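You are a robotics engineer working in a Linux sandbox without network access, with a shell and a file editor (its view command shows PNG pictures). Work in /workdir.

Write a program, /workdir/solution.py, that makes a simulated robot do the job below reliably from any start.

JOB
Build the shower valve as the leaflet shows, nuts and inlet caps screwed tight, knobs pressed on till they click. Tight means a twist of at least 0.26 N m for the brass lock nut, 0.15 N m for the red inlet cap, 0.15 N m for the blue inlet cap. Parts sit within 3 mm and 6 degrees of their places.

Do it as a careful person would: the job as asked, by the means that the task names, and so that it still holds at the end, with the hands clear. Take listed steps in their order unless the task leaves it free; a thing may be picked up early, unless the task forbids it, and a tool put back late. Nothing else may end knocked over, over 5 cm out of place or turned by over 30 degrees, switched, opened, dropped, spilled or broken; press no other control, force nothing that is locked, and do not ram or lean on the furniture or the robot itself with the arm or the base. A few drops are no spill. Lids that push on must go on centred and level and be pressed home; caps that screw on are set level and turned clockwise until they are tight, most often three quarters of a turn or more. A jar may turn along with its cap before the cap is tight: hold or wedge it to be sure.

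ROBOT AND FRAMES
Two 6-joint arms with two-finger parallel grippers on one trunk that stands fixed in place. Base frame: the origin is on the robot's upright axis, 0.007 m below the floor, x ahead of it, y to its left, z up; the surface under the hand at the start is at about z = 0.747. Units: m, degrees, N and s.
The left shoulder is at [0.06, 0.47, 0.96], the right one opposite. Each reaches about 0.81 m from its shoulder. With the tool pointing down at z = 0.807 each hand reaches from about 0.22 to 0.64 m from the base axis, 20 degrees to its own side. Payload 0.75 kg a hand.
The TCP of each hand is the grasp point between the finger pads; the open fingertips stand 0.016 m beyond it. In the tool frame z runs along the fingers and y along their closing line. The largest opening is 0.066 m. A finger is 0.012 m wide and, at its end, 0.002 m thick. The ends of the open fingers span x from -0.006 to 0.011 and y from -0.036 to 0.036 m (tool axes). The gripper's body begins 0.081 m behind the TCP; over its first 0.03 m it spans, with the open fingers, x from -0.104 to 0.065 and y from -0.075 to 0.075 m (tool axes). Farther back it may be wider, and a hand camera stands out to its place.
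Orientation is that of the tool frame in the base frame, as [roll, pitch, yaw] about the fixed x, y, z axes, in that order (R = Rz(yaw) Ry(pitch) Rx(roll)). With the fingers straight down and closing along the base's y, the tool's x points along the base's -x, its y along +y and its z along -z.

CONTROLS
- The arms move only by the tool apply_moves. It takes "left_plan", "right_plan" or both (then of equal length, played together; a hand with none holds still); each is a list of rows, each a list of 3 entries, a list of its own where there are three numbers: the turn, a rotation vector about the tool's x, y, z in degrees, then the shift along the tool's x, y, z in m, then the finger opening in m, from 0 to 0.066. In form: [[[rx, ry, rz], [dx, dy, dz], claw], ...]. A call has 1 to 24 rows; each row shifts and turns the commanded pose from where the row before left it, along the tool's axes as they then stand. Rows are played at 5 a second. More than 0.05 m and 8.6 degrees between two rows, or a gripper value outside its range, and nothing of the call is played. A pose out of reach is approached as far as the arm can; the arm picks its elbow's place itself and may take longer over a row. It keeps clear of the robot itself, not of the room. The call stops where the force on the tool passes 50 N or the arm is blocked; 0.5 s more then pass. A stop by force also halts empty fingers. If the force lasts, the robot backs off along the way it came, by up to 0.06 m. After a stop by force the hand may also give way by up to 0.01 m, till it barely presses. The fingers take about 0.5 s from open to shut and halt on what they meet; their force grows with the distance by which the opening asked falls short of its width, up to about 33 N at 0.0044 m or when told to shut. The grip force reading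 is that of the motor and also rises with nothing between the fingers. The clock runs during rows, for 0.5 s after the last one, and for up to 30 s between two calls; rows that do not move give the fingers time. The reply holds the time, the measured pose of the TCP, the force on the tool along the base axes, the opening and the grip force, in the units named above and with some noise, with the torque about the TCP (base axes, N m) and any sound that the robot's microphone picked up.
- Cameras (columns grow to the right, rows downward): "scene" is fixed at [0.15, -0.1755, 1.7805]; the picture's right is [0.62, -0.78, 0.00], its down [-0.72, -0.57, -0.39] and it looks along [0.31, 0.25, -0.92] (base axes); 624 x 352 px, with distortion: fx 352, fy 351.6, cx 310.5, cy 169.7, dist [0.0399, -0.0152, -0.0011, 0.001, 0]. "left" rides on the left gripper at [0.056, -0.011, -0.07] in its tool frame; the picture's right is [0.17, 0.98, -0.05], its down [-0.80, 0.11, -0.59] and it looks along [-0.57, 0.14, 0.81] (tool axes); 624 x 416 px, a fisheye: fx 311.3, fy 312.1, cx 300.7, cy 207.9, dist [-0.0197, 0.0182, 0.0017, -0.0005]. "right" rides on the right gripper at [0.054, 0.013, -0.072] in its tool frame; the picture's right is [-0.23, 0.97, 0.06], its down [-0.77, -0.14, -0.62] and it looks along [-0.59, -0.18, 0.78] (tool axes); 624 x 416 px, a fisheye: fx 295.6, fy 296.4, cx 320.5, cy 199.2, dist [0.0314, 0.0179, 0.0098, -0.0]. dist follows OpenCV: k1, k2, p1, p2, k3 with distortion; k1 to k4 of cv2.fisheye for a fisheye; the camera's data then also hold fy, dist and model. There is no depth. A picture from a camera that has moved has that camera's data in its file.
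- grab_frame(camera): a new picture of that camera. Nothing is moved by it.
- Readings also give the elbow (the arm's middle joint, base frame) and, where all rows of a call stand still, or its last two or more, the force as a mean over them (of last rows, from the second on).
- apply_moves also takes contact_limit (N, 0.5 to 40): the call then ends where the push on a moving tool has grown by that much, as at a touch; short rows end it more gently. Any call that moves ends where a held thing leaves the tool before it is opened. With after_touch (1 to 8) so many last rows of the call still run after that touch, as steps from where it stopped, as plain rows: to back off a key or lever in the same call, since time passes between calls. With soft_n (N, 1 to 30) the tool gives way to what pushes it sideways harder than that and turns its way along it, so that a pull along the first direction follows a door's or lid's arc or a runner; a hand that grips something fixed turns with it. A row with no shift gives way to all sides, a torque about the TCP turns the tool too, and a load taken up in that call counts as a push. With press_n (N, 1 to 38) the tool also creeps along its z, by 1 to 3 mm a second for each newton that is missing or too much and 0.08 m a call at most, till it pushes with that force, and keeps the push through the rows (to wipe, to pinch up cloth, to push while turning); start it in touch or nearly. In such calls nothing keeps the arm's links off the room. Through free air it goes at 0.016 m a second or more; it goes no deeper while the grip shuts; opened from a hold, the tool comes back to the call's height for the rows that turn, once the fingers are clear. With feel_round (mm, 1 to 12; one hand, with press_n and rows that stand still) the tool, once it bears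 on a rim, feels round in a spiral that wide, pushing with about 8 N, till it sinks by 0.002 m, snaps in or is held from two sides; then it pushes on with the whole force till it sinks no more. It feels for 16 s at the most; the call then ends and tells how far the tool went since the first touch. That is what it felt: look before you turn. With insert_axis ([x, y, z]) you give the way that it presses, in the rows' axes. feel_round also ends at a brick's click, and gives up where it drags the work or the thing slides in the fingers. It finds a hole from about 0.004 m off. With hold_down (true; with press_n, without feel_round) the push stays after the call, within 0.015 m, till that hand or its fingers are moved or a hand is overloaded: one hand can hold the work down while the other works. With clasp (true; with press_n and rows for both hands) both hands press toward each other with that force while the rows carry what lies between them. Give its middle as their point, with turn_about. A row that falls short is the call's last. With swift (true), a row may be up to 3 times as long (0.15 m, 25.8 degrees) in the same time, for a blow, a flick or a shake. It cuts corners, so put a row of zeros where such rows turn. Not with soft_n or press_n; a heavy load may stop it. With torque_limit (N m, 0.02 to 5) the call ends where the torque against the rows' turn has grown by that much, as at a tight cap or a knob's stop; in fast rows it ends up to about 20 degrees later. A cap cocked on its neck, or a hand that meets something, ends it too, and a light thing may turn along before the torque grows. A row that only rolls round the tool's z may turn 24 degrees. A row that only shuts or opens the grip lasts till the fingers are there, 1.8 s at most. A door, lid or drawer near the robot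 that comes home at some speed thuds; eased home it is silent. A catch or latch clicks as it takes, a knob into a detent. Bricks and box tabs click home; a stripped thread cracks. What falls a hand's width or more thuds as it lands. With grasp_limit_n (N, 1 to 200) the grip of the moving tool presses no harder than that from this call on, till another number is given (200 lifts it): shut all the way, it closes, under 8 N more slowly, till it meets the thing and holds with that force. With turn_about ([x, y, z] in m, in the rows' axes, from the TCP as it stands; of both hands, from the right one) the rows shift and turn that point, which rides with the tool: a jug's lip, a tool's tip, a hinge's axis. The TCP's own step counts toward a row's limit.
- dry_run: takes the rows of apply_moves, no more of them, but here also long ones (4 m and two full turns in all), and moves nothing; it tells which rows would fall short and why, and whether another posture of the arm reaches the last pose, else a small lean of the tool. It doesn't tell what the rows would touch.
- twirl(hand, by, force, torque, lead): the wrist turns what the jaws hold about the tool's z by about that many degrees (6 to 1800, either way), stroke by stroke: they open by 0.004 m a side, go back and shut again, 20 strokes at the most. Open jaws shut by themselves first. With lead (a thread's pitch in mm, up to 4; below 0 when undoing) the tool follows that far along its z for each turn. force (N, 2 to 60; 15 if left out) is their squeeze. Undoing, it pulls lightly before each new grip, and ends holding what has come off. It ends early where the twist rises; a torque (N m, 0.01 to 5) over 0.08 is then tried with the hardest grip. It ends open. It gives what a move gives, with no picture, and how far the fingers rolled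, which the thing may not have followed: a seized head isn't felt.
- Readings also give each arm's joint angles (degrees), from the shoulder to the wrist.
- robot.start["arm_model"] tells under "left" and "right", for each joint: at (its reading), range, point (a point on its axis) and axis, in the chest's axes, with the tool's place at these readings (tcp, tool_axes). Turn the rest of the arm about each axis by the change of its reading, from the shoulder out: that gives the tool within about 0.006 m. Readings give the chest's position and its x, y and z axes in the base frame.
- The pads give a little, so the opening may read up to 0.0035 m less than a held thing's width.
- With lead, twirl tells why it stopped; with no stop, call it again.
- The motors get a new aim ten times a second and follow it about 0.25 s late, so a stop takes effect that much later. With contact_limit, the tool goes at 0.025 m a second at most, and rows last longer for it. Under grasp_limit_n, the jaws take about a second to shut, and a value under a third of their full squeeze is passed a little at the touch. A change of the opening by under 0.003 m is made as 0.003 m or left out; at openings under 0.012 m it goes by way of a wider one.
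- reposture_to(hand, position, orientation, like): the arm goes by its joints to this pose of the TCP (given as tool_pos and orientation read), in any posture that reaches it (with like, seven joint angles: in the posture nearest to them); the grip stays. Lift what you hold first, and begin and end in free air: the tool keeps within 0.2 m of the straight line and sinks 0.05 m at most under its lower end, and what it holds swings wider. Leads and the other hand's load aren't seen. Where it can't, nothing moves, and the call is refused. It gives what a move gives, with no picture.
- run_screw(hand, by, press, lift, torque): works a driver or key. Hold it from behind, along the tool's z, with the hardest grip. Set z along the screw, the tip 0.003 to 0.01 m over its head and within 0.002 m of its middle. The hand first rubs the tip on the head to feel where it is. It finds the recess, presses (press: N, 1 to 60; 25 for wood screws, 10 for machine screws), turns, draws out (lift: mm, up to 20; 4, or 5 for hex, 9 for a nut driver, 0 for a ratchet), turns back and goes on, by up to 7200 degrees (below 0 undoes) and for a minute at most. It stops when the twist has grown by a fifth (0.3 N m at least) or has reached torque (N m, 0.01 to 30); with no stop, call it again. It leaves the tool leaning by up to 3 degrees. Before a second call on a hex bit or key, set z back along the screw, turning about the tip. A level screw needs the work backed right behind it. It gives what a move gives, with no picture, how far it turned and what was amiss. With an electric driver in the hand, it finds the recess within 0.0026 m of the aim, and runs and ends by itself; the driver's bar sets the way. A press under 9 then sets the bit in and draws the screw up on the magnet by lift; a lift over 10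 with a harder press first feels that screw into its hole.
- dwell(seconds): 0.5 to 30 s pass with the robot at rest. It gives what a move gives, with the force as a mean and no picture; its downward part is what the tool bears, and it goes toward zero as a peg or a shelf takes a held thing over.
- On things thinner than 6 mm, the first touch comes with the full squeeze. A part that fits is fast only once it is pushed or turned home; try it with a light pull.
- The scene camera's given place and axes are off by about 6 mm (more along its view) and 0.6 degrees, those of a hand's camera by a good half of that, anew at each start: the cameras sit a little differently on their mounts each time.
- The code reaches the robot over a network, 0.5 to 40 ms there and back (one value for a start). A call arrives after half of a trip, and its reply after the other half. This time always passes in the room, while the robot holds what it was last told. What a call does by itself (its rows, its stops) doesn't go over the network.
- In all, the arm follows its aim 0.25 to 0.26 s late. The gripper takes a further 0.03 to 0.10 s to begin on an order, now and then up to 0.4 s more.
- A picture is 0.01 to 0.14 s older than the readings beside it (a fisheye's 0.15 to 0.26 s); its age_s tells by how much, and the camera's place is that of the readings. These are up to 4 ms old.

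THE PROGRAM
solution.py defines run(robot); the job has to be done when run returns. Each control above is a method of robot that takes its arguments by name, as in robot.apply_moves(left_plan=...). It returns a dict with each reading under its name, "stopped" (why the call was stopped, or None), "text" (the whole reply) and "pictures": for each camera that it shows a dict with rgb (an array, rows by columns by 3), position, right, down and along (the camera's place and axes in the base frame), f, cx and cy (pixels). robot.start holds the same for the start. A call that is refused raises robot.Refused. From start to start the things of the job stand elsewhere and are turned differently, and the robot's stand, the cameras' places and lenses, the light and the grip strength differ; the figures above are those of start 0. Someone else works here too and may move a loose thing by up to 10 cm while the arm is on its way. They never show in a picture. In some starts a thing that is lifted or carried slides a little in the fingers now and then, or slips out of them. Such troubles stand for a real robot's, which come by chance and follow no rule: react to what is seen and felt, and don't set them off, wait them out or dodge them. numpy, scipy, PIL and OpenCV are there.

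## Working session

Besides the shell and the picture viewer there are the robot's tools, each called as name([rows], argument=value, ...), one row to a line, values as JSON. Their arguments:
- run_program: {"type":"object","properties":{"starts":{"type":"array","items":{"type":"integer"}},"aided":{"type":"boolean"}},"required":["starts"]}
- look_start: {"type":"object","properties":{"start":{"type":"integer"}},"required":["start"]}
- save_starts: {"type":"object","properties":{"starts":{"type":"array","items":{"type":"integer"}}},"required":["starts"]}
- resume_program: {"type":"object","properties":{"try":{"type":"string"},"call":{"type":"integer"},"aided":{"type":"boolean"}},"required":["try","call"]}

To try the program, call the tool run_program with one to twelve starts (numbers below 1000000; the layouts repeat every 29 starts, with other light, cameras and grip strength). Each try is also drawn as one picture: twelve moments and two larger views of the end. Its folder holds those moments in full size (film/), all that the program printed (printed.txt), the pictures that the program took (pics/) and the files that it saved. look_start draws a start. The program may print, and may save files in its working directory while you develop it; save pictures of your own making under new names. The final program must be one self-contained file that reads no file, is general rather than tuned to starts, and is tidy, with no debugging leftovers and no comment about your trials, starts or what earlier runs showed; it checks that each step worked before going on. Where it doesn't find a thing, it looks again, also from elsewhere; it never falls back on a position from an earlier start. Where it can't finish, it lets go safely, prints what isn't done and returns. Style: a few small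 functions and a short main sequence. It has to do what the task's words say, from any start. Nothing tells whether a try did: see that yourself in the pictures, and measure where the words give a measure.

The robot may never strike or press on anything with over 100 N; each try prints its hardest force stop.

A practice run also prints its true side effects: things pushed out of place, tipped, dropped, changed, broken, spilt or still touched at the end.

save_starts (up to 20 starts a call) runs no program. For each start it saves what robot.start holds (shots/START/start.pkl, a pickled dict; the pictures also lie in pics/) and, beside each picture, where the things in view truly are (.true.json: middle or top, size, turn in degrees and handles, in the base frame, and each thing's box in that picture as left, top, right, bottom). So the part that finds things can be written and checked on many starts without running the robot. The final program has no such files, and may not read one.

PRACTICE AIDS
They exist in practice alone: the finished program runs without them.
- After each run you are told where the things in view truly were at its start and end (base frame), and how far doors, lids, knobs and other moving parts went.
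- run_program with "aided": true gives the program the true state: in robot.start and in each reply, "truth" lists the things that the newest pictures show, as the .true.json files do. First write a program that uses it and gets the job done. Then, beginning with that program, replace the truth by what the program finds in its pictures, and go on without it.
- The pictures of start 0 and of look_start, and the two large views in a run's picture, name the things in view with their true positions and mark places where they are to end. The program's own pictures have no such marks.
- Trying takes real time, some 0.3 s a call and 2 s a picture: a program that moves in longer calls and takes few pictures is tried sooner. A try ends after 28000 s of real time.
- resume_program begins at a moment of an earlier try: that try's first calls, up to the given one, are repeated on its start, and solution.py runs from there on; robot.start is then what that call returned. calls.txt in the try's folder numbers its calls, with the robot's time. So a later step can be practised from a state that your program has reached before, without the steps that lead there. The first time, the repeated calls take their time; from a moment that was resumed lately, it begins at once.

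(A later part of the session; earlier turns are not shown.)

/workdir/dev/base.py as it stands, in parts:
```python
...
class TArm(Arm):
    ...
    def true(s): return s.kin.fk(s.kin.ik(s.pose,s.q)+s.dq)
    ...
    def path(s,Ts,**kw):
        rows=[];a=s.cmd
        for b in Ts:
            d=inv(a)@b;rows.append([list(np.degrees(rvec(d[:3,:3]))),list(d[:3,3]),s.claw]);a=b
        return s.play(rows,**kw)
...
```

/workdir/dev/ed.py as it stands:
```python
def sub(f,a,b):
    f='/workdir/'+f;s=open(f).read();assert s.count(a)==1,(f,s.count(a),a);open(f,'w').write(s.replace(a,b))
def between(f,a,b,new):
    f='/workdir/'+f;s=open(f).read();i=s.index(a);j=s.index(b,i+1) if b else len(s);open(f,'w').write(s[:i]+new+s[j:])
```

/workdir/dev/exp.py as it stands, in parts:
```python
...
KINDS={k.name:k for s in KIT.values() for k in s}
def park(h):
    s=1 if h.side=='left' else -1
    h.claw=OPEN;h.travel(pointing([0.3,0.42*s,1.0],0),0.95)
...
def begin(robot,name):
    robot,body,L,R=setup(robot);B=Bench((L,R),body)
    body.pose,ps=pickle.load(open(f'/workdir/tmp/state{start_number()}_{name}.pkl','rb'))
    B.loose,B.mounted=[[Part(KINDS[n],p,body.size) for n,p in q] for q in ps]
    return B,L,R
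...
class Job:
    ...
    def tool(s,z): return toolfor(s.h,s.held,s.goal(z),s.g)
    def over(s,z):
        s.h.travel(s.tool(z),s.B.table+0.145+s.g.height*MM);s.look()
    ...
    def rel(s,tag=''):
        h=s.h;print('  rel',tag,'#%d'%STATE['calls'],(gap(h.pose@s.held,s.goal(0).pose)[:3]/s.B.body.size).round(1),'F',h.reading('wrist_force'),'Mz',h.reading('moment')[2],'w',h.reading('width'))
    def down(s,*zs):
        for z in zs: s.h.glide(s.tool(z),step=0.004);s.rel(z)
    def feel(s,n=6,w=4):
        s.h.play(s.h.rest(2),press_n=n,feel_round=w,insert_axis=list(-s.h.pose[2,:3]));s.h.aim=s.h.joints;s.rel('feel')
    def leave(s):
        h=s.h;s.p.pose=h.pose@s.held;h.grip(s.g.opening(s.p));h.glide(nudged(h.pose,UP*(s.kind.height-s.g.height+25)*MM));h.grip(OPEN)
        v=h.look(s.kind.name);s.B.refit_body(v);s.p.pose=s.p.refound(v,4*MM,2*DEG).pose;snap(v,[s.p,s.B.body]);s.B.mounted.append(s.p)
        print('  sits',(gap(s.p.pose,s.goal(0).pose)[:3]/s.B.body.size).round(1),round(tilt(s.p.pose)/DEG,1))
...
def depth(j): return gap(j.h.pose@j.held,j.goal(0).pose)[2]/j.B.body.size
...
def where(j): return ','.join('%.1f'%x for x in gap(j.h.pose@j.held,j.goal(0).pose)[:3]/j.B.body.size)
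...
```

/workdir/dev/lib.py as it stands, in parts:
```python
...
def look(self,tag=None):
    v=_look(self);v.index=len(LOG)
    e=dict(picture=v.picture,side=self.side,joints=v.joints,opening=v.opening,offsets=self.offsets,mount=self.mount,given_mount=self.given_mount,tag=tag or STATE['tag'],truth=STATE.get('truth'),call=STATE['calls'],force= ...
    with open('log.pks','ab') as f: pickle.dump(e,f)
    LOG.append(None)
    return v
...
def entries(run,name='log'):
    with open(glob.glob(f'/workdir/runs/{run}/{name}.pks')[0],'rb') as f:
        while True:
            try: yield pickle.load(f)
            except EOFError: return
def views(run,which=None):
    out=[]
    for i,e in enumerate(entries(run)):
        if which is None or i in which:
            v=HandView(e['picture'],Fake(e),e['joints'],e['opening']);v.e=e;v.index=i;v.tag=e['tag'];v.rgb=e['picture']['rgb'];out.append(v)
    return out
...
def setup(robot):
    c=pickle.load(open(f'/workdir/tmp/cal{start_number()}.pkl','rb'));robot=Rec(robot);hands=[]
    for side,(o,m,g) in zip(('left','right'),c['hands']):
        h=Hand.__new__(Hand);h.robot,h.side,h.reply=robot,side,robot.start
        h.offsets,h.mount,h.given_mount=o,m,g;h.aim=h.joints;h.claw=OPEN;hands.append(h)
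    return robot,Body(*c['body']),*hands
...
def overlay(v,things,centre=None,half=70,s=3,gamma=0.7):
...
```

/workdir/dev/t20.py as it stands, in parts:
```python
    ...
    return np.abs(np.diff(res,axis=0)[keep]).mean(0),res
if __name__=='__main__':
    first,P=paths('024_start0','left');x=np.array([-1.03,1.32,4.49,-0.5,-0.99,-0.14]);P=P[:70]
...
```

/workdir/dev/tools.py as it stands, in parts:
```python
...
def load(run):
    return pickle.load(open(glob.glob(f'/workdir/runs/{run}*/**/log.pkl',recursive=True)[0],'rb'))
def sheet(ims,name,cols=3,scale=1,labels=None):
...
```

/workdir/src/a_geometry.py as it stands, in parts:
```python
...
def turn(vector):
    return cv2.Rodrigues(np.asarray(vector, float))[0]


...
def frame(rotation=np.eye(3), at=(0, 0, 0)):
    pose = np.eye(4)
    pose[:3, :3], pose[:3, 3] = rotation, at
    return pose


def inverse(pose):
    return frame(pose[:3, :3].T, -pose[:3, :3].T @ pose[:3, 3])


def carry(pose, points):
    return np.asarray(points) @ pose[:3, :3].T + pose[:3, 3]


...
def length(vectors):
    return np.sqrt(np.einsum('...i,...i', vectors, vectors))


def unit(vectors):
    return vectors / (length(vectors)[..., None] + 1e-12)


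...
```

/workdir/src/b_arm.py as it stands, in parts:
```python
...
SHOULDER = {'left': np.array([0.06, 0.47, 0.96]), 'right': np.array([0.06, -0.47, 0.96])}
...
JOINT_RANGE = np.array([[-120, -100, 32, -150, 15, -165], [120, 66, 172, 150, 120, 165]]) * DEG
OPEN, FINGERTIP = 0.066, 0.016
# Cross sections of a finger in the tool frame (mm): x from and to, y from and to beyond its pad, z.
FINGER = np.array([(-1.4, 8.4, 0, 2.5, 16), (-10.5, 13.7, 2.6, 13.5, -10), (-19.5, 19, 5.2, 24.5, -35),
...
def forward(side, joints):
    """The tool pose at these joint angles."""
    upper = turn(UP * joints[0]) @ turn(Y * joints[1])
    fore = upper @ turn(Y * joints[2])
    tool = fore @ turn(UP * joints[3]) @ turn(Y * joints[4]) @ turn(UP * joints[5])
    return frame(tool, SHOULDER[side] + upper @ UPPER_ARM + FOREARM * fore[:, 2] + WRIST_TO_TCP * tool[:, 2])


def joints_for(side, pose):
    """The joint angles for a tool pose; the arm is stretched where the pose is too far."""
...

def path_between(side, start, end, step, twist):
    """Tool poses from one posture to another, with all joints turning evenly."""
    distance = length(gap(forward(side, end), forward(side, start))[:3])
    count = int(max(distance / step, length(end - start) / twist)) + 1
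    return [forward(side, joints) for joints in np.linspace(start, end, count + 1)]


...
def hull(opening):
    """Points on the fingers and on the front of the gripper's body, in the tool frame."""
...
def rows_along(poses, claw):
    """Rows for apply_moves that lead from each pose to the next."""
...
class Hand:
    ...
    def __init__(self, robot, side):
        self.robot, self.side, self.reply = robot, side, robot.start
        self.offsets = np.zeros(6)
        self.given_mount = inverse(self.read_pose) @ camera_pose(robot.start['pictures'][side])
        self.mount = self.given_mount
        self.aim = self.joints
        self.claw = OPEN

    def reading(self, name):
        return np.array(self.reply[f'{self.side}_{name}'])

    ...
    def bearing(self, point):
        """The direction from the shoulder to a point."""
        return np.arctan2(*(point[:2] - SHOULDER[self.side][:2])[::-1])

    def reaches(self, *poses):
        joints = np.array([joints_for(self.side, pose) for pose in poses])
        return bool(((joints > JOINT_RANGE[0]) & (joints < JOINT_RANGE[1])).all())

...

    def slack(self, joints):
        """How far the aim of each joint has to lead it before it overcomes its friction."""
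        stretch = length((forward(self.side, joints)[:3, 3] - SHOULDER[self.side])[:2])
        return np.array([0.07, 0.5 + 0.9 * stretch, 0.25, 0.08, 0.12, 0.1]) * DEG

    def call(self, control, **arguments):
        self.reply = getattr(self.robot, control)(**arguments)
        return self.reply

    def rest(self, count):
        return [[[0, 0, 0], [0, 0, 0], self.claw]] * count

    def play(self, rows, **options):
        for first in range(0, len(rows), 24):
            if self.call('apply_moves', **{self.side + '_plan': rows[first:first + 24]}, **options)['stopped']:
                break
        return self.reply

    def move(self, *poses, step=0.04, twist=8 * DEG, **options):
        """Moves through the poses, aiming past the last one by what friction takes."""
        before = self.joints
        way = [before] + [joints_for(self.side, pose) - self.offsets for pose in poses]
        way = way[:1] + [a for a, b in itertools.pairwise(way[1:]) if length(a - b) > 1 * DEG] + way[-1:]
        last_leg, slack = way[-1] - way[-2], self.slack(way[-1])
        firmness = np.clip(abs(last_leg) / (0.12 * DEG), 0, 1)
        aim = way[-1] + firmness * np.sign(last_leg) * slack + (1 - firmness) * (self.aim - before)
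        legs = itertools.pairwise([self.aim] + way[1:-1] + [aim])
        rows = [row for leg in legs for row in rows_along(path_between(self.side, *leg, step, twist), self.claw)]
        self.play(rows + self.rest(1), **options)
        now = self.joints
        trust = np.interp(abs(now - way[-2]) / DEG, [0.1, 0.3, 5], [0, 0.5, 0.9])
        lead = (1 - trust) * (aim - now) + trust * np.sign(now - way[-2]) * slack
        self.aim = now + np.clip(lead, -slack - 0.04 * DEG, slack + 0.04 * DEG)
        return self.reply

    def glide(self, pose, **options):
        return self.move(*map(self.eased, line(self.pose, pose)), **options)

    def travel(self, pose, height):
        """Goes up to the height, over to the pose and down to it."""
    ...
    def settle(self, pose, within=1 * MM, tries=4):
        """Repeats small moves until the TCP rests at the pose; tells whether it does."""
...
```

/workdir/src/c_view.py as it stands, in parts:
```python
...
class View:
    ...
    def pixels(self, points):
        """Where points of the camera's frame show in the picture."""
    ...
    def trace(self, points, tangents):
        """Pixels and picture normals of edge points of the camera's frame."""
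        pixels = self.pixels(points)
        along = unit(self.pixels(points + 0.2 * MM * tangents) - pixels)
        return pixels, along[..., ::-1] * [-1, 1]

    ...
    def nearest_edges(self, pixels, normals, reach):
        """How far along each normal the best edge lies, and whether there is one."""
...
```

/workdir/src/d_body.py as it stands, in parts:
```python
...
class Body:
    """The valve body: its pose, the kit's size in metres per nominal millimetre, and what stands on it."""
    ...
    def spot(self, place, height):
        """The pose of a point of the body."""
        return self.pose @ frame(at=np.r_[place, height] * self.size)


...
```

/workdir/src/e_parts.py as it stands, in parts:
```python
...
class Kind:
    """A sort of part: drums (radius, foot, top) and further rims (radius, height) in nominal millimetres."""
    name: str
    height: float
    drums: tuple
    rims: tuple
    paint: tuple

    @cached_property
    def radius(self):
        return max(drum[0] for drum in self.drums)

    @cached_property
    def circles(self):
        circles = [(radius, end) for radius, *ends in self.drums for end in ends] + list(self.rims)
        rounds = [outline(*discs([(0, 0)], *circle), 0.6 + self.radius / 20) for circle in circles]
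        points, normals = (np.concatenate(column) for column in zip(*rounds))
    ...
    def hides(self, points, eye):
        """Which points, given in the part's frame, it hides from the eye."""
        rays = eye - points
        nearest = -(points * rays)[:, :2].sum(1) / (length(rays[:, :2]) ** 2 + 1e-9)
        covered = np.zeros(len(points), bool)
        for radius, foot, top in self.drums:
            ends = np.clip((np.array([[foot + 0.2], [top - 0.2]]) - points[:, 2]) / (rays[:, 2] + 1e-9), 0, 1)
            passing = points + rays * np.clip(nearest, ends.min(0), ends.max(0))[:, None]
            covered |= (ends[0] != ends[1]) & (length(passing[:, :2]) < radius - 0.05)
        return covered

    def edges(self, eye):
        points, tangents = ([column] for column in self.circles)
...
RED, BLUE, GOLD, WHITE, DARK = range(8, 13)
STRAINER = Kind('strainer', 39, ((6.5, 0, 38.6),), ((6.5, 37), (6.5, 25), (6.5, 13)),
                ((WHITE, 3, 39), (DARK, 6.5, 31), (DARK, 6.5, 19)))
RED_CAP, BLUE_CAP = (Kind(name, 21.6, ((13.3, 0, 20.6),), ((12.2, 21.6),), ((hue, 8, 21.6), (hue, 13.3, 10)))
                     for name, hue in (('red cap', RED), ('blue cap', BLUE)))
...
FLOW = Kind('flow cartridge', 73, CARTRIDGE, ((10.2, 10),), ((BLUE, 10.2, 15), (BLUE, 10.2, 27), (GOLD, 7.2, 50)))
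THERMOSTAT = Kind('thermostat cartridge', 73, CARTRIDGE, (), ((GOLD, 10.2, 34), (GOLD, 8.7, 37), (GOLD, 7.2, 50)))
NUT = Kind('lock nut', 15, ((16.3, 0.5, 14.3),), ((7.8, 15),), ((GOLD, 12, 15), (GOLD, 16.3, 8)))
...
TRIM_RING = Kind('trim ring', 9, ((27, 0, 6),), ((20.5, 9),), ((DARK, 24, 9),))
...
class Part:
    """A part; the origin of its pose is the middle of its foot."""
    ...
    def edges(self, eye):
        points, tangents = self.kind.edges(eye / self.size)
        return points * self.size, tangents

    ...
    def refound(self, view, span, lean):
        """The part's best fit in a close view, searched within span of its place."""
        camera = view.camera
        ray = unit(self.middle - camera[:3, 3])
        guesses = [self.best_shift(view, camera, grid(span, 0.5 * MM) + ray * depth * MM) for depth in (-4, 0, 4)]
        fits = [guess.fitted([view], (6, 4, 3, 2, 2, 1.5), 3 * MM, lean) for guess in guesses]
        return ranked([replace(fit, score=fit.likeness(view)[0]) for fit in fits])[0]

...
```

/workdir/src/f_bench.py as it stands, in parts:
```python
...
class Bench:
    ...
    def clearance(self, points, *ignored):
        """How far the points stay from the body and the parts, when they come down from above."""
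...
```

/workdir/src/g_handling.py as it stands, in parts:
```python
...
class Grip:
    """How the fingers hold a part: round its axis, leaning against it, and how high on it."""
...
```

```bash
cd /workdir && python - <<'E'
import sys;sys.path.insert(0,'dev')
from ed import *
f='src/b_arm.py'
sub(f,"OPEN, FINGERTIP = 0.066, 0.016\n","STIFFNESS = np.array([100, 265, 227, 60, 60, 10.4])\nOPEN, FINGERTIP = 0.066, 0.016\n")
sub(f,"def path_between(",'''def aim_for(side, joints, senses, push):
    """The aim that brings the joints there against sag and against friction in these senses, pressing down so."""
    pose = forward(side, joints)
    stretch = length((carry(pose, -0.15 * UP) - SHOULDER[side])[:2]) - 0.5
    lead = senses * [0.08, 1.15 + 1.7 * stretch, 0.27, 0.08, 0.12, 0.1] - [0, 1.47 + 3.2 * stretch, 0, 0, 0, 0]
    if push:
        levers = [(forward(side, joints + 0.001 * axis) - pose)[2, 3] / 0.001 for axis in np.eye(6)]
        return joints + lead * DEG - push * np.array(levers) / STIFFNESS
    return joints + lead * DEG


def path_between(''')
sub(f,"        self.aim = self.joints\n","        self.senses = np.zeros(6)\n        self.aim = aim_for(side, self.joints, self.senses, 0)\n")
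between(f,"    def slack(","    def call(","")
between(f,"    def move(","    def glide(",'''    def move(self, *poses, push=None, step=0.04, pause=1, **options):
        """Moves through the poses: in touch with a push (N), else freely, learning from where the hand lands."""
        way, aims, runs = [self.joints], [self.aim], np.zeros(6)
        for pose in poses:
            way.append(joints_for(self.side, pose) - self.offsets)
            leg = way[-1] - way[-2]
            runs = np.where(runs * leg < 0, 0, runs) + leg
            self.senses = np.clip(self.senses + leg / (0.12 * DEG), -1, 1)
            aims.append(aim_for(self.side, way[-1], self.senses, push))
        legs = [path_between(self.side, *leg, step, 8.4 * DEG) for leg in itertools.pairwise(aims)]
        self.play([row for leg in legs for row in rows_along(leg, self.claw)] + self.rest(pause), **options)
        self.aim = self.joints if self.reply['stopped'] else aims[-1]
        if push is None and not self.reply['stopped'] and self.reading('wrist_force')[2] < 7:
            miss = self.joints - way[-1]
            trust = np.interp(np.minimum(abs(runs), (runs + miss) * np.sign(runs)) / DEG, [0.1, 0.4, 2], [0, 0.4, 0.8])
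            trust[[2, 4]] = np.minimum(trust[[2, 4]], trust[1])
            self.aim = self.aim + trust * miss
        return self.reply

''')
sub(f,"    count = int(max(distance / step, length(end - start) / twist)) + 1","    count = int(max(distance / step, abs(end - start).max() / twist)) + 1")
sub('dev/lib.py',"h.aim=h.joints;","h.senses=np.zeros(6);h.aim=aim_for(side,h.joints,h.senses,0);")
E
cat > solution.py <<'E'
import sys
sys.path.insert(0,'/workdir/dev')
from exp import *
def run(robot):
    B,L,R=begin(robot,'a')
    for h in (L,R):
        for k in KIT[h.side]:
            if k==RED_CAP: continue
            p=min([p for p in B.loose if p.kind==k],key=lambda p:abs(length((p.middle-SHOULDER[h.side])[:2])-0.43))
            for n,(yaw,lean) in enumerate(((0,0),(0,30),(70,30),(75,0),(150,0),(130,25),(-70,30),(-75,0),(-150,0),(-130,25),(0,-15),(30,45))):
                g=Grip(h.bearing(p.middle)+yaw*DEG,lean*DEG,k.height);t=g.tool(p)@frame(at=[0,0,-0.025])
                if not h.reaches(t) or B.clearance(carry(t,hull(OPEN)))<0.006: continue
                h.travel(t,B.table+0.13);v=h.look(k.name);q=p.refound(v,10*MM,1*DEG)
                if q.score>0.5:
                    p.pose=q.pose
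                    with open('fits.pks','ab') as f: pickle.dump((v.index,k.name,q.pose),f)
        park(h)
E
```

```text
(no output)
```

resume_program(try="014_start0", call=114)

```text
start 0: the program ran to its end; ended at 707 s after 306 calls; force stops 0; side effects: none; picture: runs/026_start0/film.png
truly, at the start (base frame, m): shower valve body middle [0.425, 0.056, 0.775], turned -16.0 degrees; flow cartridge middle [0.682, 0.405, 0.784], turned -157.0 degrees; chrome sleeve middle [0.416, -0.236, 0.778], turned 49.0 degrees; trim ring middle [0.357, -0.177, 0.76], turned -148.0 degrees; thermostat cartridge middle [0.635, 0.36, 0.792], turned -172.0 degrees; chrome sleeve middle [0.642, -0.321, 0.769], turned 0.0 degrees; trim ring middle [0.314, -0.253, 0.76], turned -167.0 degrees; flow cartridge middle [0.657, 0.249, 0.784], turned -14.0 degrees; chrome sleeve middle [0.49, -0.384, 0.778], turned 104.0 degrees; trim ring middle [0.3, -0.323, 0.76], turned -73.0 degrees; temperature stop ring middle [0.417, 0.398, 0.761], turned -18.0 degrees; inlet strainer middle [0.465, 0.261, 0.775], turned 91.0 degrees; inlet strainer middle [0.486, 0.364, 0.775], turned 51.0 degrees; brass lock nut middle [0.441, 0.307, 0.763], turned 52.0 degrees; flow knob middle [0.47, -0.185, 0.769], turned 83.0 degrees; brass lock nut middle [0.4, 0.243, 0.763], turned -112.0 degrees
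truly, at the end (base frame, m): shower valve body middle [0.425, 0.056, 0.775], turned -16.0 degrees; flow cartridge middle [0.682, 0.405, 0.784], turned -157.0 degrees; chrome sleeve middle [0.416, -0.236, 0.778], turned 49.0 degrees; trim ring middle [0.357, -0.177, 0.76], turned -148.0 degrees; thermostat cartridge middle [0.635, 0.36, 0.792], turned -172.0 degrees; chrome sleeve middle [0.642, -0.321, 0.769], turned 0.0 degrees; trim ring middle [0.314, -0.253, 0.76], turned -167.0 degrees; flow cartridge middle [0.657, 0.249, 0.784], turned -14.0 degrees; chrome sleeve middle [0.49, -0.384, 0.778], turned 104.0 degrees; trim ring middle [0.3, -0.323, 0.76], turned -73.0 degrees; temperature stop ring middle [0.454, 0.356, 0.761], turned -21.0 degrees; inlet strainer middle [0.465, 0.261, 0.775], turned 91.0 degrees; inlet strainer middle [0.486, 0.364, 0.775], turned 51.0 degrees; brass lock nut middle [0.441, 0.307, 0.763], turned 52.0 degrees; flow knob middle [0.47, -0.185, 0.769], turned 83.0 degrees; brass lock nut middle [0.4, 0.243, 0.763], turned -112.0 degrees
```

```bash
cd /workdir/dev && cat > t21.py <<'E'
from exp import *
size=pickle.load(open('/workdir/tmp/cal0.pkl','rb'))['body'][1];print(size)
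F=list(entries('026_start0','fits'));V=views('026_start0');ims=[]
for n,k in KINDS.items():
    f=[x for x in F if x[1]==n];print(n,len(f),len([v for v in V if v.tag==n]),end='; ')
    for i,_,pose in (f[1:2]+f[-1:]): ims.append(overlay(V[i],[Part(k,pose,size)],half=int(40+k.radius*1.2+k.height*0.45),s=150/int(40+k.radius*1.2+k.height*0.45)))
sheet(ims,'a',cols=5)
E
python t21.py
```

```text
0.000993214464461055
strainer 11 11; red cap 0 0; blue cap 10 10; flow cartridge 3 3; thermostat cartridge 7 7; lock nut 10 10; stop ring 0 11; sleeve 11 11; trim ring 10 10; flow knob 11 11; temperature knob 9 9; 
```

View /workdir/tmp/a.png

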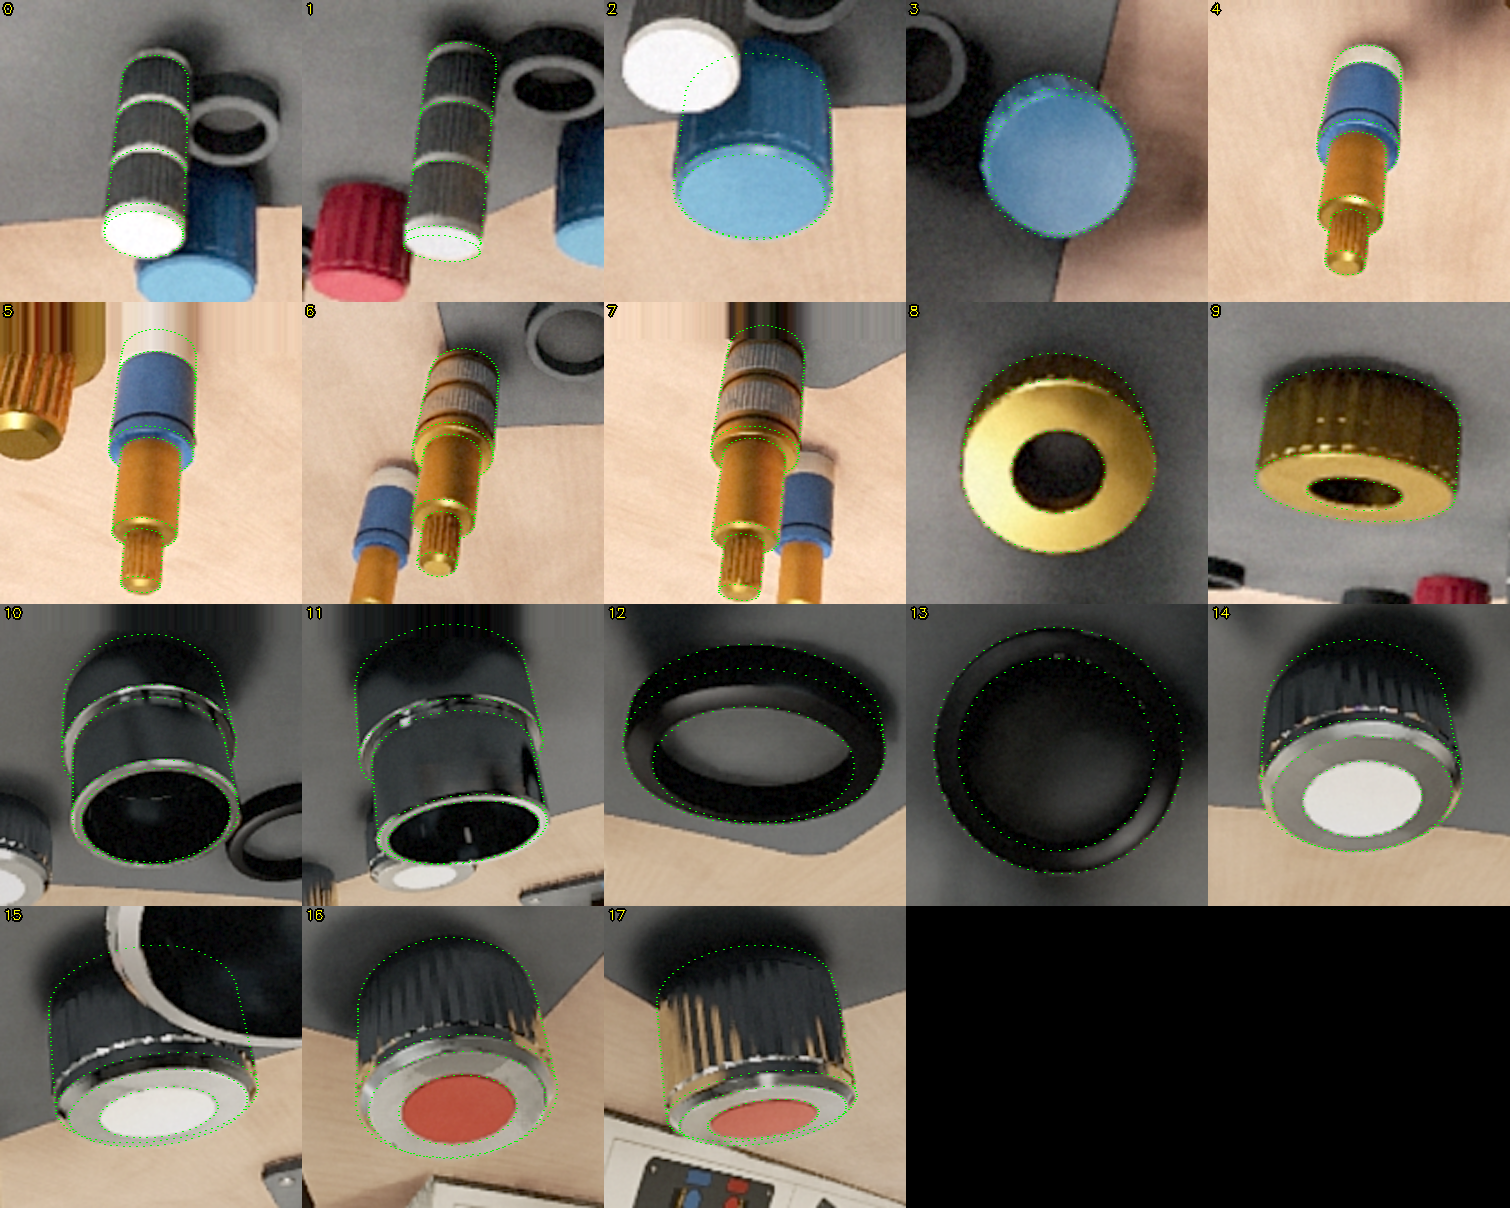

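```bash
cd /workdir/dev && python - <<'E'
from ed import *
f='src/e_parts.py'
sub(f,"    paint: tuple\n","    paint: tuple\n    bore: float = 0\n")
sub(f,"""            covered |= (ends[0] != ends[1]) & (length(passing[:, :2]) < radius - 0.05)
        return covered
""","""            covered |= (ends[0] != ends[1]) & (length(passing[:, :2]) < radius - 0.05)
        leaving = points + rays * (self.height - points[:, 2:]) / (rays[:, 2:] + 1e-9)
        return covered & (np.maximum(length(points[:, :2]), length(leaving[:, :2])) > self.bore + 0.05)
""")
E
cat > t22.py <<'E'
from exp import *
size=pickle.load(open('/workdir/tmp/cal0.pkl','rb'))['body'][1]
F=list(entries('026_start0','fits'));V=views('026_start0');ims=[]
def bundle(k,obs,size=size):
    nd=3*len(k.drums);n=len(obs)
    def kind(d):
        rims=tuple(map(tuple,d[nd:].reshape(-1,2)))
        return replace(k,drums=tuple(map(tuple,d[:nd].reshape(-1,3))),rims=rims,bore=max(rims[-1][0],rims[0][0]) if k.bore else 0)
    d0=np.r_[np.ravel(k.drums),np.ravel(k.rims)].astype(float);d=d0.copy();P=np.array([carry(p,UP*k.height/2*size)-UP*k.height/2*size for v,p in obs])
    for reach in (4,3,3,2,2,1.5,1.5):
        kk=kind(d);rows=[];rhs=[]
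        for i,(v,_) in enumerate(obs):
            part=Part(kk,frame(at=P[i]),size);cam=v.camera;rel=inverse(cam)@part.pose;pts,tg=part.edges(inverse(rel)[:3,3])
            seen=carry(rel,pts);px,nm=v.trace(seen,tg@rel[:3,:3].T);m,f=v.nearest_edges(px,nm,reach)
            S=((v.pixels(seen+0.1*MM*cam[:3,None,:3])-px)*nm).sum(-1).T/0.1;q=pts/size;r=length(q[:,:2]);Sr=(S[:,:2]*unit(q[:,:2])).sum(1)
            A=np.zeros((len(q),len(d)+3*n+3));A[:,len(d)+3*i:len(d)+3*i+3]=S
            for j,(rad,ft,tp) in enumerate(kk.drums):
                on=(abs(r-rad)<1e-6)&((abs(tg[:,2])>0.5)|(abs(q[:,2]-ft)<1e-6)|(abs(q[:,2]-tp)<1e-6));A[:,3*j]=Sr*on;A[:,3*j+1]=S[:,2]*on*(abs(q[:,2]-ft)<1e-6);A[:,3*j+2]=S[:,2]*on*(abs(q[:,2]-tp)<1e-6)
            for j,(rad,z) in enumerate(kk.rims):
                on=(abs(r-rad)<1e-6)&(abs(q[:,2]-z)<1e-6);A[:,nd+2*j]=Sr*on;A[:,nd+2*j+1]=S[:,2]*on
            w=f/np.sqrt(1+(m/(reach/2.5))**2)/1.0;rows.append(A*w[:,None]);rhs.append(m*w)
            A=np.zeros((3,A.shape[1]));A[:,len(d)+3*i:len(d)+3*i+3]=np.eye(3);A[:,-3:]=-np.eye(3);rows.append(A/0.3);rhs.append(-(P[i]-P.mean(0))/MM/0.3)
        rows.append(np.eye(len(d),A.shape[1])/3);rhs.append((d0-d)/3)
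        x=np.linalg.lstsq(np.concatenate(rows),np.concatenate(rhs),rcond=None)[0];d=d+x[:len(d)];P=P+x[len(d):-3].reshape(-1,3)*MM
    print(k.name,d[:nd].round(1),d[nd:].round(1),P.mean(0)/MM,P.std(0)/MM)
    return kind(d),P
if __name__=='__main__':
  K=dict(KINDS)
  K['trim ring']=replace(TRIM_RING,rims=((20.5,9),(20.5,0)),bore=20.5)
  K['lock nut']=replace(NUT,rims=((7.8,15),))
  K['blue cap']=replace(BLUE_CAP,drums=((13.1,-1.5,20.6),))
  K['strainer']=replace(STRAINER,drums=((6.4,-1,38.6),),rims=((6.4,36.5),))
  K['flow cartridge']=replace(FLOW,rims=((10.2,8.5),(3.1,73)))
  K['thermostat cartridge']=replace(THERMOSTAT,rims=((3.1,73),))
  for n,k in K.items():
    obs=[(V[i],p) for i,m,p in F if m==n]
    if not obs: continue
    k,P=bundle(k,obs);h=int(40+k.radius*1.2+k.height*0.45);ims.append(overlay(obs[2][0],[Part(k,frame(at=P[2]),size)],half=h,s=150/h))
  sheet(ims,'a',cols=5)
E
python t22.py; python -c "
import pickle;print(pickle.load(open('/workdir/tmp/cal0.pkl','rb'))['body'][0][2,3])"
```

```text
strainer [ 6.7  0.1 37.5] [ 6.4 36.5] [488.66 366.31 757.24] [0.15 0.16 0.14]
blue cap [13.2 -3.3 21.4] [12.3 22.6] [494.94 407.12 760.17] [0.11 0.09 0.06]
flow cartridge [10.1  1.4 37.5  7.4 37.6 59.2  4.4 60.5 72.3] [10.   7.9  3.  73.4] [684.63 408.88 748.34] [0.05 0.02 0.12]
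thermostat cartridge [10.4  1.6 37.1  7.5 37.5 59.2  4.3 60.3 72.2] [ 3.1 73.3] [637.15 363.19 756.71] [0.06 0.08 0.14]
lock nut [16.5  0.  14.8] [ 8.  14.9] [443.26 308.39 756.36] [0.15 0.25 0.08]
sleeve [22.6  0.1 21.5 20.1 22.1 44.4] [18.  44.3] [ 421.75 -235.44  757.3 ] [0.34 0.26 0.27]
trim ring [27.  -1.   7.2] [21.2  8.8 21.2  0. ] [ 362.87 -176.57  758.18] [0.26 0.14 0.19]
flow knob [20.8  0.1 24. ] [18.9 25.9 12.1 26.2] [ 475.61 -183.67  758.61] [0.26 0.13 0.23]
temperature knob [20.8 -0.8 30.4] [18.9 32.3 12.2 32.3] [ 555.72 -185.75  760.18] [0.2  0.22 0.24]
0.748586701444315
```

View /workdir/tmp/a.png

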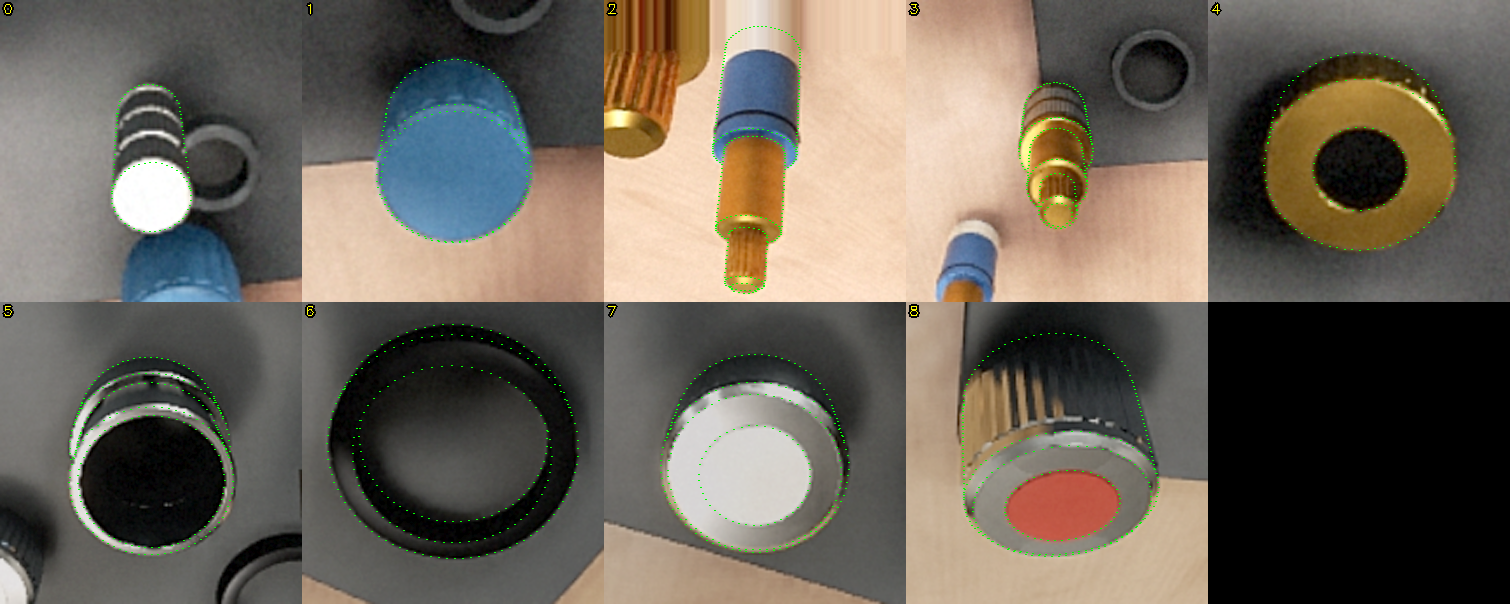

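```bash
cd /workdir/dev && python - <<'E'
from ed import *
between('src/e_parts.py',"STRAINER = Kind(","@dataclass(eq=False)",'''STRAINER = Kind('strainer', 39, ((6.5, 0, 38.4),), ((6.5, 36.8), (6.5, 25), (6.5, 13)),
                ((WHITE, 3, 39), (DARK, 6.5, 31), (DARK, 6.5, 19)))
RED_CAP, BLUE_CAP = (Kind(name, 26, ((13.2, 0, 24.7),), ((12.3, 26),), ((hue, 8, 26), (hue, 13.2, 12)))
                     for name, hue in (('red cap', RED), ('blue cap', BLUE)))
CARTRIDGE = ((10.25, 1, 37), (7.4, 37.5, 59), (4.3, 60.2, 72))
FLOW = Kind('flow cartridge', 73, CARTRIDGE, ((10.25, 8), (3.05, 73)),
            ((BLUE, 10.3, 15), (BLUE, 10.3, 25), (GOLD, 7.4, 50)))
THERMOSTAT = Kind('thermostat cartridge', 73, CARTRIDGE, ((3.05, 73),),
                  ((GOLD, 10.3, 34), (GOLD, 8.8, 37.5), (GOLD, 7.4, 50)))
NUT = Kind('lock nut', 15, ((16.5, 0, 14.7),), ((8, 15),), ((GOLD, 12, 15), (GOLD, 16.5, 8)))
STOP_RING = Kind('stop ring', 10, ((12.9, 0, 9.8),), ((7.8, 10), (7.8, 0)), ((GOLD, 10.4, 10),), 7.8)
SLEEVE = Kind('sleeve', 44, ((22.7, 0, 21.3), (20.1, 22, 43.9)), ((18, 44),), ((DARK, 8, 44),))
TRIM_RING = Kind('trim ring', 9, ((27, 0, 7),), ((21.1, 9), (21.1, 0)), ((DARK, 24, 9),), 21.1)
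FLOW_KNOB, HEAT_KNOB = (Kind(name, top, ((20.7, 0, top - 2),), ((18.9, top), (12.1, top)), ((hue, 8, top),))
                        for name, top, hue in (('flow knob', 26, WHITE), ('temperature knob', 34, RED)))


''')
E
cat t6.py | head -20; python - <<'E'
from exp import *
import json
for s in range(29):
    T=json.load(open(f'/workdir/shots/{s}/pics/000_scene.true.json'))['things'];b=T[0];k=max(b['size'])/220
    B=Body(frame(turn(UP*b['yaw']*DEG),b['centre']),k)
    print(s,'%.2f %.2f %4d'%(*b['centre'][:2],b['yaw']),' | '.join(' '.join('%d'%round(100*length((B.spot(p,0)[:3,3]-SHOULDER[h])[:2])) for p in INLETS+BORES) for h in SHOULDER),end='\n' if s%2 else '      ')
E
cd ..; cat > solution.py <<'E'
import sys
sys.path.insert(0,'/workdir/dev')
from exp import *
def push(j,target,most,step=5,F=0):
    z=depth(j);out=[]
    for _ in range(30):
        j.h.move(j.tool(max(z-step,target-2)),push=F,step=0.006,pause=2);z,was=depth(j),z
        out.append('%d:%s'%(F,where(j)))
        if was-z<1.5:
            if F>=most: break
            F=min(most,F+5)
    print('  push',' '.join(out));j.rel();j.h.move(j.h.pose,push=0,step=0.008);j.rel()
def run(robot):
    B,L,R=begin(robot,'h');R.call('dwell',seconds=0.5)
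    for k,place,off in zip((FLOW_KNOB,HEAT_KNOB,FLOW_KNOB),BORES,(0,0,2)):
        j=Job(B,R,k,place,80);j.over(104);j.place=(place[0]+off,place[1]);j.down(97);R.settle(j.tool(94));j.rel();j.place=place
        if k==HEAT_KNOB: push(j,86,0,3)
        j.feel(8,4);print({a:b for a,b in R.reply.items() if not a.startswith(('left','right','chest','text'))});push(j,79,30,3,5);j.leave()
    print(' '*1500)
E
```

```text
from lib import *
import json
def truth(s):
    out={}
    for c in ('scene','left','right'):
        for t in json.load(open(f'/workdir/shots/{s}/pics/000_{c}.true.json'))['things']: out[(t['name'],tuple(t['centre']))]=t
    return list(out.values())
if __name__=='__main__':
  ims=[]
  for s in range(29):
    T=truth(s);b=[t for t in T if 'body' in t['name']]
    if not b: print(s,'none');continue
    b=b[0];k=b['size'][0]/220
    P=frame(turn(UP*b['yaw']*DEG),[*b['centre'][:2],b['foot_top_z'][0]])
    H=carry(P,np.c_[np.array(BORES+INLETS),np.zeros(5)]*k)
    dl=length((H-SHOULDER['left'])[:,:2]);dr=length((H-SHOULDER['right'])[:,:2])
    far=lambda n,side:max([length((np.array(t['centre'])-SHOULDER[side])[:2]) for t in T if n in t['name']]+[0])
    print(s,b['centre'][:2],int(b['yaw']),round(k*1e3,2),'L',(dl*100).round().astype(int),'R',(dr*100).round().astype(int),'cart %.2f nut %.2f str %.2f sleeve %.2f ring %.2f knob %.2f'%(far('cartr','left'),far('nut','left'),far('strain','left'),far('sleeve','right'),far('trim','right'),far('knob','right')))
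    st=pickle.load(open(f'/workdir/shots/{s}/start.pkl','rb'));v=View(st['pictures']['scene'])
    xs=np.arange(0.8,0.1,-0.004);ys=np.arange(0.5,-0.4,-0.004)
0 0.42 0.06  -16 55 60 49 54 60 | 60 62 64 66 68      1 0.48 -0.03   16 67 70 61 63 67 | 56 62 56 62 68
2 0.43 0.05    0 57 61 51 55 60 | 59 63 62 65 69      3 0.44 0.07 -156 53 51 59 57 55 | 70 65 70 65 59
4 0.40 0.08  159 53 47 58 52 47 | 69 68 65 63 62      5 0.50 -0.01   13 67 71 60 64 68 | 59 65 59 65 71
6 0.42 0.01  110 63 56 65 58 51 | 61 65 54 58 62      7 0.54 -0.00  173 68 62 75 69 63 | 73 68 70 66 61
8 0.42 0.01   27 62 63 55 56 58 | 54 61 54 61 67      9 0.39 -0.09  -15 65 69 59 63 68 | 46 49 50 52 55
10 0.43 -0.04 -119 58 61 62 64 68 | 60 52 64 57 50      11 0.40 -0.07 -168 61 59 68 65 63 | 57 52 57 51 46
12 0.47 0.03  164 62 55 68 61 55 | 70 67 66 63 60      13 0.43 0.04 -135 53 53 59 59 60 | 67 60 70 62 55
14 0.37 -0.02 -164 55 53 62 60 58 | 60 55 59 53 48      15 0.35 0.15  163 45 38 51 45 39 | 73 72 68 66 66
16 0.42 0.11  -98 46 51 49 53 57 | 70 64 75 69 63      17 0.42 0.05 -156 53 51 60 57 56 | 68 63 68 62 57
18 0.34 0.03 -135 48 50 53 54 56 | 62 55 64 57 50      19 0.46 0.11 -178 54 48 61 55 51 | 75 71 73 68 64
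20 0.45 0.10 -168 53 49 59 55 52 | 74 69 73 68 63      21 0.47 -0.06  -23 66 72 60 66 72 | 54 56 58 60 63
22 0.37 0.14  -81 40 47 41 47 53 | 69 63 76 70 64      23 0.44 0.02  -73 54 61 54 60 67 | 61 56 68 64 60
24 0.51 0.07 -169 59 54 66 61 57 | 76 70 75 69 63      25 0.53 0.04  173 65 59 70 65 60 | 74 70 72 67 63
26 0.43 0.08 -168 53 49 60 56 53 | 72 66 70 65 60      27 0.46 0.01 -178 61 56 67 63 59 | 68 63 66 61 57
28 0.43 -0.03  -79 57 64 57 63 69 | 57 52 63 59 55      
```

resume_program(try="023_start0", call=842)

```text
start 0: the program ran to its end; ended at 1522 s after 110 calls; force stops 0; side effects: none; picture: runs/027_start0/film.png
truly, at the start (base frame, m): shower valve body middle [0.425, 0.056, 0.775], turned -16.0 degrees; flow cartridge middle [0.682, 0.405, 0.784], turned -157.0 degrees; chrome sleeve middle [0.416, -0.236, 0.778], turned 49.0 degrees; trim ring middle [0.357, -0.177, 0.76], turned -148.0 degrees; thermostat cartridge middle [0.635, 0.36, 0.792], turned -172.0 degrees; chrome sleeve middle [0.642, -0.321, 0.769], turned 0.0 degrees; trim ring middle [0.314, -0.253, 0.76], turned -167.0 degrees; flow cartridge middle [0.657, 0.249, 0.784], turned -14.0 degrees; chrome sleeve middle [0.49, -0.384, 0.778], turned 104.0 degrees; trim ring middle [0.3, -0.323, 0.76], turned -73.0 degrees; temperature stop ring middle [0.417, 0.398, 0.761], turned -18.0 degrees; inlet strainer middle [0.465, 0.261, 0.775], turned 91.0 degrees; inlet strainer middle [0.486, 0.364, 0.775], turned 51.0 degrees; brass lock nut middle [0.441, 0.307, 0.763], turned 52.0 degrees; flow knob middle [0.47, -0.185, 0.769], turned 83.0 degrees; brass lock nut middle [0.4, 0.243, 0.763], turned -112.0 degrees
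truly, at the end (base frame, m): shower valve body middle [0.425, 0.058, 0.775], turned -16.0 degrees; flow cartridge middle [0.368, 0.094, 0.802], turned 159.0 degrees; chrome sleeve middle [0.493, 0.058, 0.803], turned -14.0 degrees; trim ring middle [0.369, 0.095, 0.806], turned -40.0 degrees; thermostat cartridge middle [0.43, 0.076, 0.802], turned 151.0 degrees; chrome sleeve middle [0.368, 0.094, 0.803], turned 50.0 degrees; trim ring middle [0.43, 0.076, 0.806], turned -75.0 degrees; flow cartridge middle [0.492, 0.057, 0.802], turned -36.0 degrees; chrome sleeve middle [0.43, 0.076, 0.803], turned 127.0 degrees; temperature stop ring middle [0.43, 0.075, 0.814], turned -53.0 degrees; inlet strainer middle [0.383, 0.033, 0.78], turned 44.0 degrees; brass lock nut middle [0.368, 0.094, 0.801], turned 127.0 degrees; flow knob middle [0.368, 0.094, 0.84], turned 71.0 degrees; brass lock nut middle [0.492, 0.057, 0.801], turned -19.0 degrees; temperature knob middle [0.43, 0.075, 0.844], turned -67.0 degrees; brass lock nut middle [0.43, 0.076, 0.801], turned -120.0 degrees
1] Mz -0.06 w 0.0397
  rel  #96 [-1.9  0.3 92.7] F [-4.4 -3.7  1.2] Mz 0.04 w 0.0397
   # 97 the right tool went since the first touch: [-0.0005, 0.0005, -0.0066] | stopped in row 2 (right hand): it sank and bears again, or is held from two sides*
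  rel feel #97 [-0.1  2.  86.3] F [ 0.3 -2.1  3.7] Mz -0.1 w 0.0397
{'stopped': 'stopped in row 2 (right hand): it sank and bears again, or is held from two sides; the commanded pose is now the measured one', 'time': 1504.2, 'the right tool went since the first touch': [-0.0005, 0.0005, -0.0066], 'stopped in row 2 (right hand)': 'it sank and bears again, or is held from two sides; the commanded pose is now the measured one', 'pictures': {}}
   # 102 heard: snap
  push 5:-0.4,1.3,86.5 10:-0.3,1.1,86.2 15:-0.6,-1.1,83.0 15:-0.4,-1.1,83.0 20:-0.2,-1.3,81.8 25:-0.2,-1.4,81.8 30:-0.2,-1.7,81.3
  rel  #104 [-0.2 -1.7 81.3] F [12.9 12.3 25.6] Mz 0.01 w 0.0397
  rel  #105 [-0.3 -1.1 81.2] F [2.3 2.8 1.4] Mz 0.05 w 0.0397
  sits [-0.2 -0.2 81.8] 0.9
```

```bash
cd /workdir && cat runs/027_start0/printed.txt | cut -c1-260
```

```text
flow knob cost 1.03 lean 24 yaws 40 0
  fit 0 [ 6.2 -0.1 -1.4 -1.   0.6] 0.74
  shut False [-0.49  2.7   0.83] 0.0397 0.0411
  fit 1 [-1.7  0.4  0.6  0.9  0.4] 0.73
  body [0. 0. 0. 0. 0. 0.] 0.4
  fit 2 [ 0.2 -0.2 -0.  -0.3 -0.4] 0.71
  rel 97 #20 [ 1.3  0.5 98.3] F [0.6 3.7 1.3] Mz -0.03 w 0.0397
  rel  #24 [ 0.8  0.5 95.4] F [ 2.   3.6 -0.2] Mz 0.05 w 0.0397
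   # 25 the right tool went since the first touch: [-0.0007, -0.0006, -0.009] | stopped in row 2 (right hand): it sank and bears again, or is held from two sides*
  rel feel #25 [ 0.2  1.  82.3] F [-2.8 -4.8  2.9] Mz 0.05 w 0.0394
{'stopped': 'stopped in row 2 (right hand): it sank and bears again, or is held from two sides; the commanded pose is now the measured one', 'time': 1407.0, 'the right tool went since the first touch': [-0.0007, -0.0006, -0.009], 'stopped in row 2 (right hand)
  push 5:0.2,0.5,83.0 10:0.4,0.4,83.0 15:-0.3,-1.1,80.9 15:-0.2,-0.8,80.7 20:-0.3,-1.0,80.6 25:-0.1,-1.3,80.6 30:-0.4,-2.1,80.7
  rel  #32 [-0.4 -2.1 80.7] F [ 6.   8.1 20.4] Mz 0.01 w 0.0394
  rel  #33 [-0.4 -0.6 81.1] F [2.1 1.9 2.8] Mz -0.01 w 0.0394
  sits [-0.5  0.3 81.8] 1.0
temperature knob cost 1.48 lean 28 yaws 0 20
  fit 4 [ 4.9 -0.7 -0.8 -0.2 -2. ] 0.77
  shut False [1.27 1.04 1.35] 0.0397 0.0411
  fit 5 [ 0.3  0.8  0.1  0.3 -0.4] 0.8
  body [0. 0. 0. 0. 0. 0.] 0.37
  fit 6 [-0.1 -0.2  0.6  0.7 -0.4] 0.89
  rel 97 #54 [-1.4  0.3 96.2] F [-6.6 -7.8 -1.2] Mz 0.0 w 0.0397
  rel  #58 [-1.3  0.1 95.9] F [-3.9 -4.1  0.2] Mz 0.02 w 0.0397
  push 0:-0.9,0.1,94.8
  rel  #59 [-0.9  0.1 94.8] F [-4.9 -5.6 -0.5] Mz -0.03 w 0.0397
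  rel  #60 [-0.8  0.1 94.8] F [-3.7 -4.8  0.1] Mz 0.0 w 0.0397
   # 61 the right tool went since the first touch: [-0.0001, -0.0006, -0.0076] | stopped in row 2 (right hand): it sank and bears again, or is held from two sides*
  rel feel #61 [ 0.1  1.5 83.5] F [-3.9 -4.3 -0.9] Mz 0.0 w 0.0394
{'stopped': 'stopped in row 2 (right hand): it sank and bears again, or is held from two sides; the commanded pose is now the measured one', 'time': 1454.4, 'the right tool went since the first touch': [-0.0001, -0.0006, -0.0076], 'stopped in row 2 (right hand
  push 5:-0.1,1.5,83.4 10:-0.1,1.1,83.2 15:-0.2,-0.2,82.5 20:-0.6,-1.2,82.1 25:-0.6,-1.3,82.2 30:-0.8,-1.8,82.2
  rel  #67 [-0.8 -1.8 82.2] F [ 5.8  9.6 16.7] Mz -0.02 w 0.0394
  rel  #68 [-1.  -1.1 82.2] F [-0.4 -1.7  0.4] Mz 0.02 w 0.0394
  sits [-0.6 -0.5 82.5] 0.2
flow knob cost 2.47 lean 48 yaws 100 40
  fit 8 [ 6.7  1.6 -2.5  1.4  0.8] 0.73
  shut False [-0.38  1.51  0.01] 0.0397 0.0411
  fit 9 [ 0.7 -0.6  0.4  0.5  0.5] 0.82
  body [0. 0. 0. 0. 0. 0.] 0.32
  fit 10 [ 0.  -0.2  0.2  0.8 -0.2] 0.75
  rel 97 #92 [-1.4  0.2 96.6] F [-7.  -5.9 -0.1] Mz -0.06 w 0.0397
  rel  #96 [-1.9  0.3 92.7] F [-4.4 -3.7  1.2] Mz 0.04 w 0.0397
   # 97 the right tool went since the first touch: [-0.0005, 0.0005, -0.0066] | stopped in row 2 (right hand): it sank and bears again, or is held from two sides*
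  rel feel #97 [-0.1  2.  86.3] F [ 0.3 -2.1  3.7] Mz -0.1 w 0.0397
{'stopped': 'stopped in row 2 (right hand): it sank and bears again, or is held from two sides; the commanded pose is now the measured one', 'time': 1504.2, 'the right tool went since the first touch': [-0.0005, 0.0005, -0.0066], 'stopped in row 2 (right hand)
   # 102 heard: snap
  push 5:-0.4,1.3,86.5 10:-0.3,1.1,86.2 15:-0.6,-1.1,83.0 15:-0.4,-1.1,83.0 20:-0.2,-1.3,81.8 25:-0.2,-1.4,81.8 30:-0.2,-1.7,81.3
  rel  #104 [-0.2 -1.7 81.3] F [12.9 12.3 25.6] Mz 0.01 w 0.0397
  rel  #105 [-0.3 -1.1 81.2] F [2.3 2.8 1.4] Mz 0.05 w 0.0397
  sits [-0.2 -0.2 81.8] 0.9
                                                                                                                                                                                                                                                                    
```

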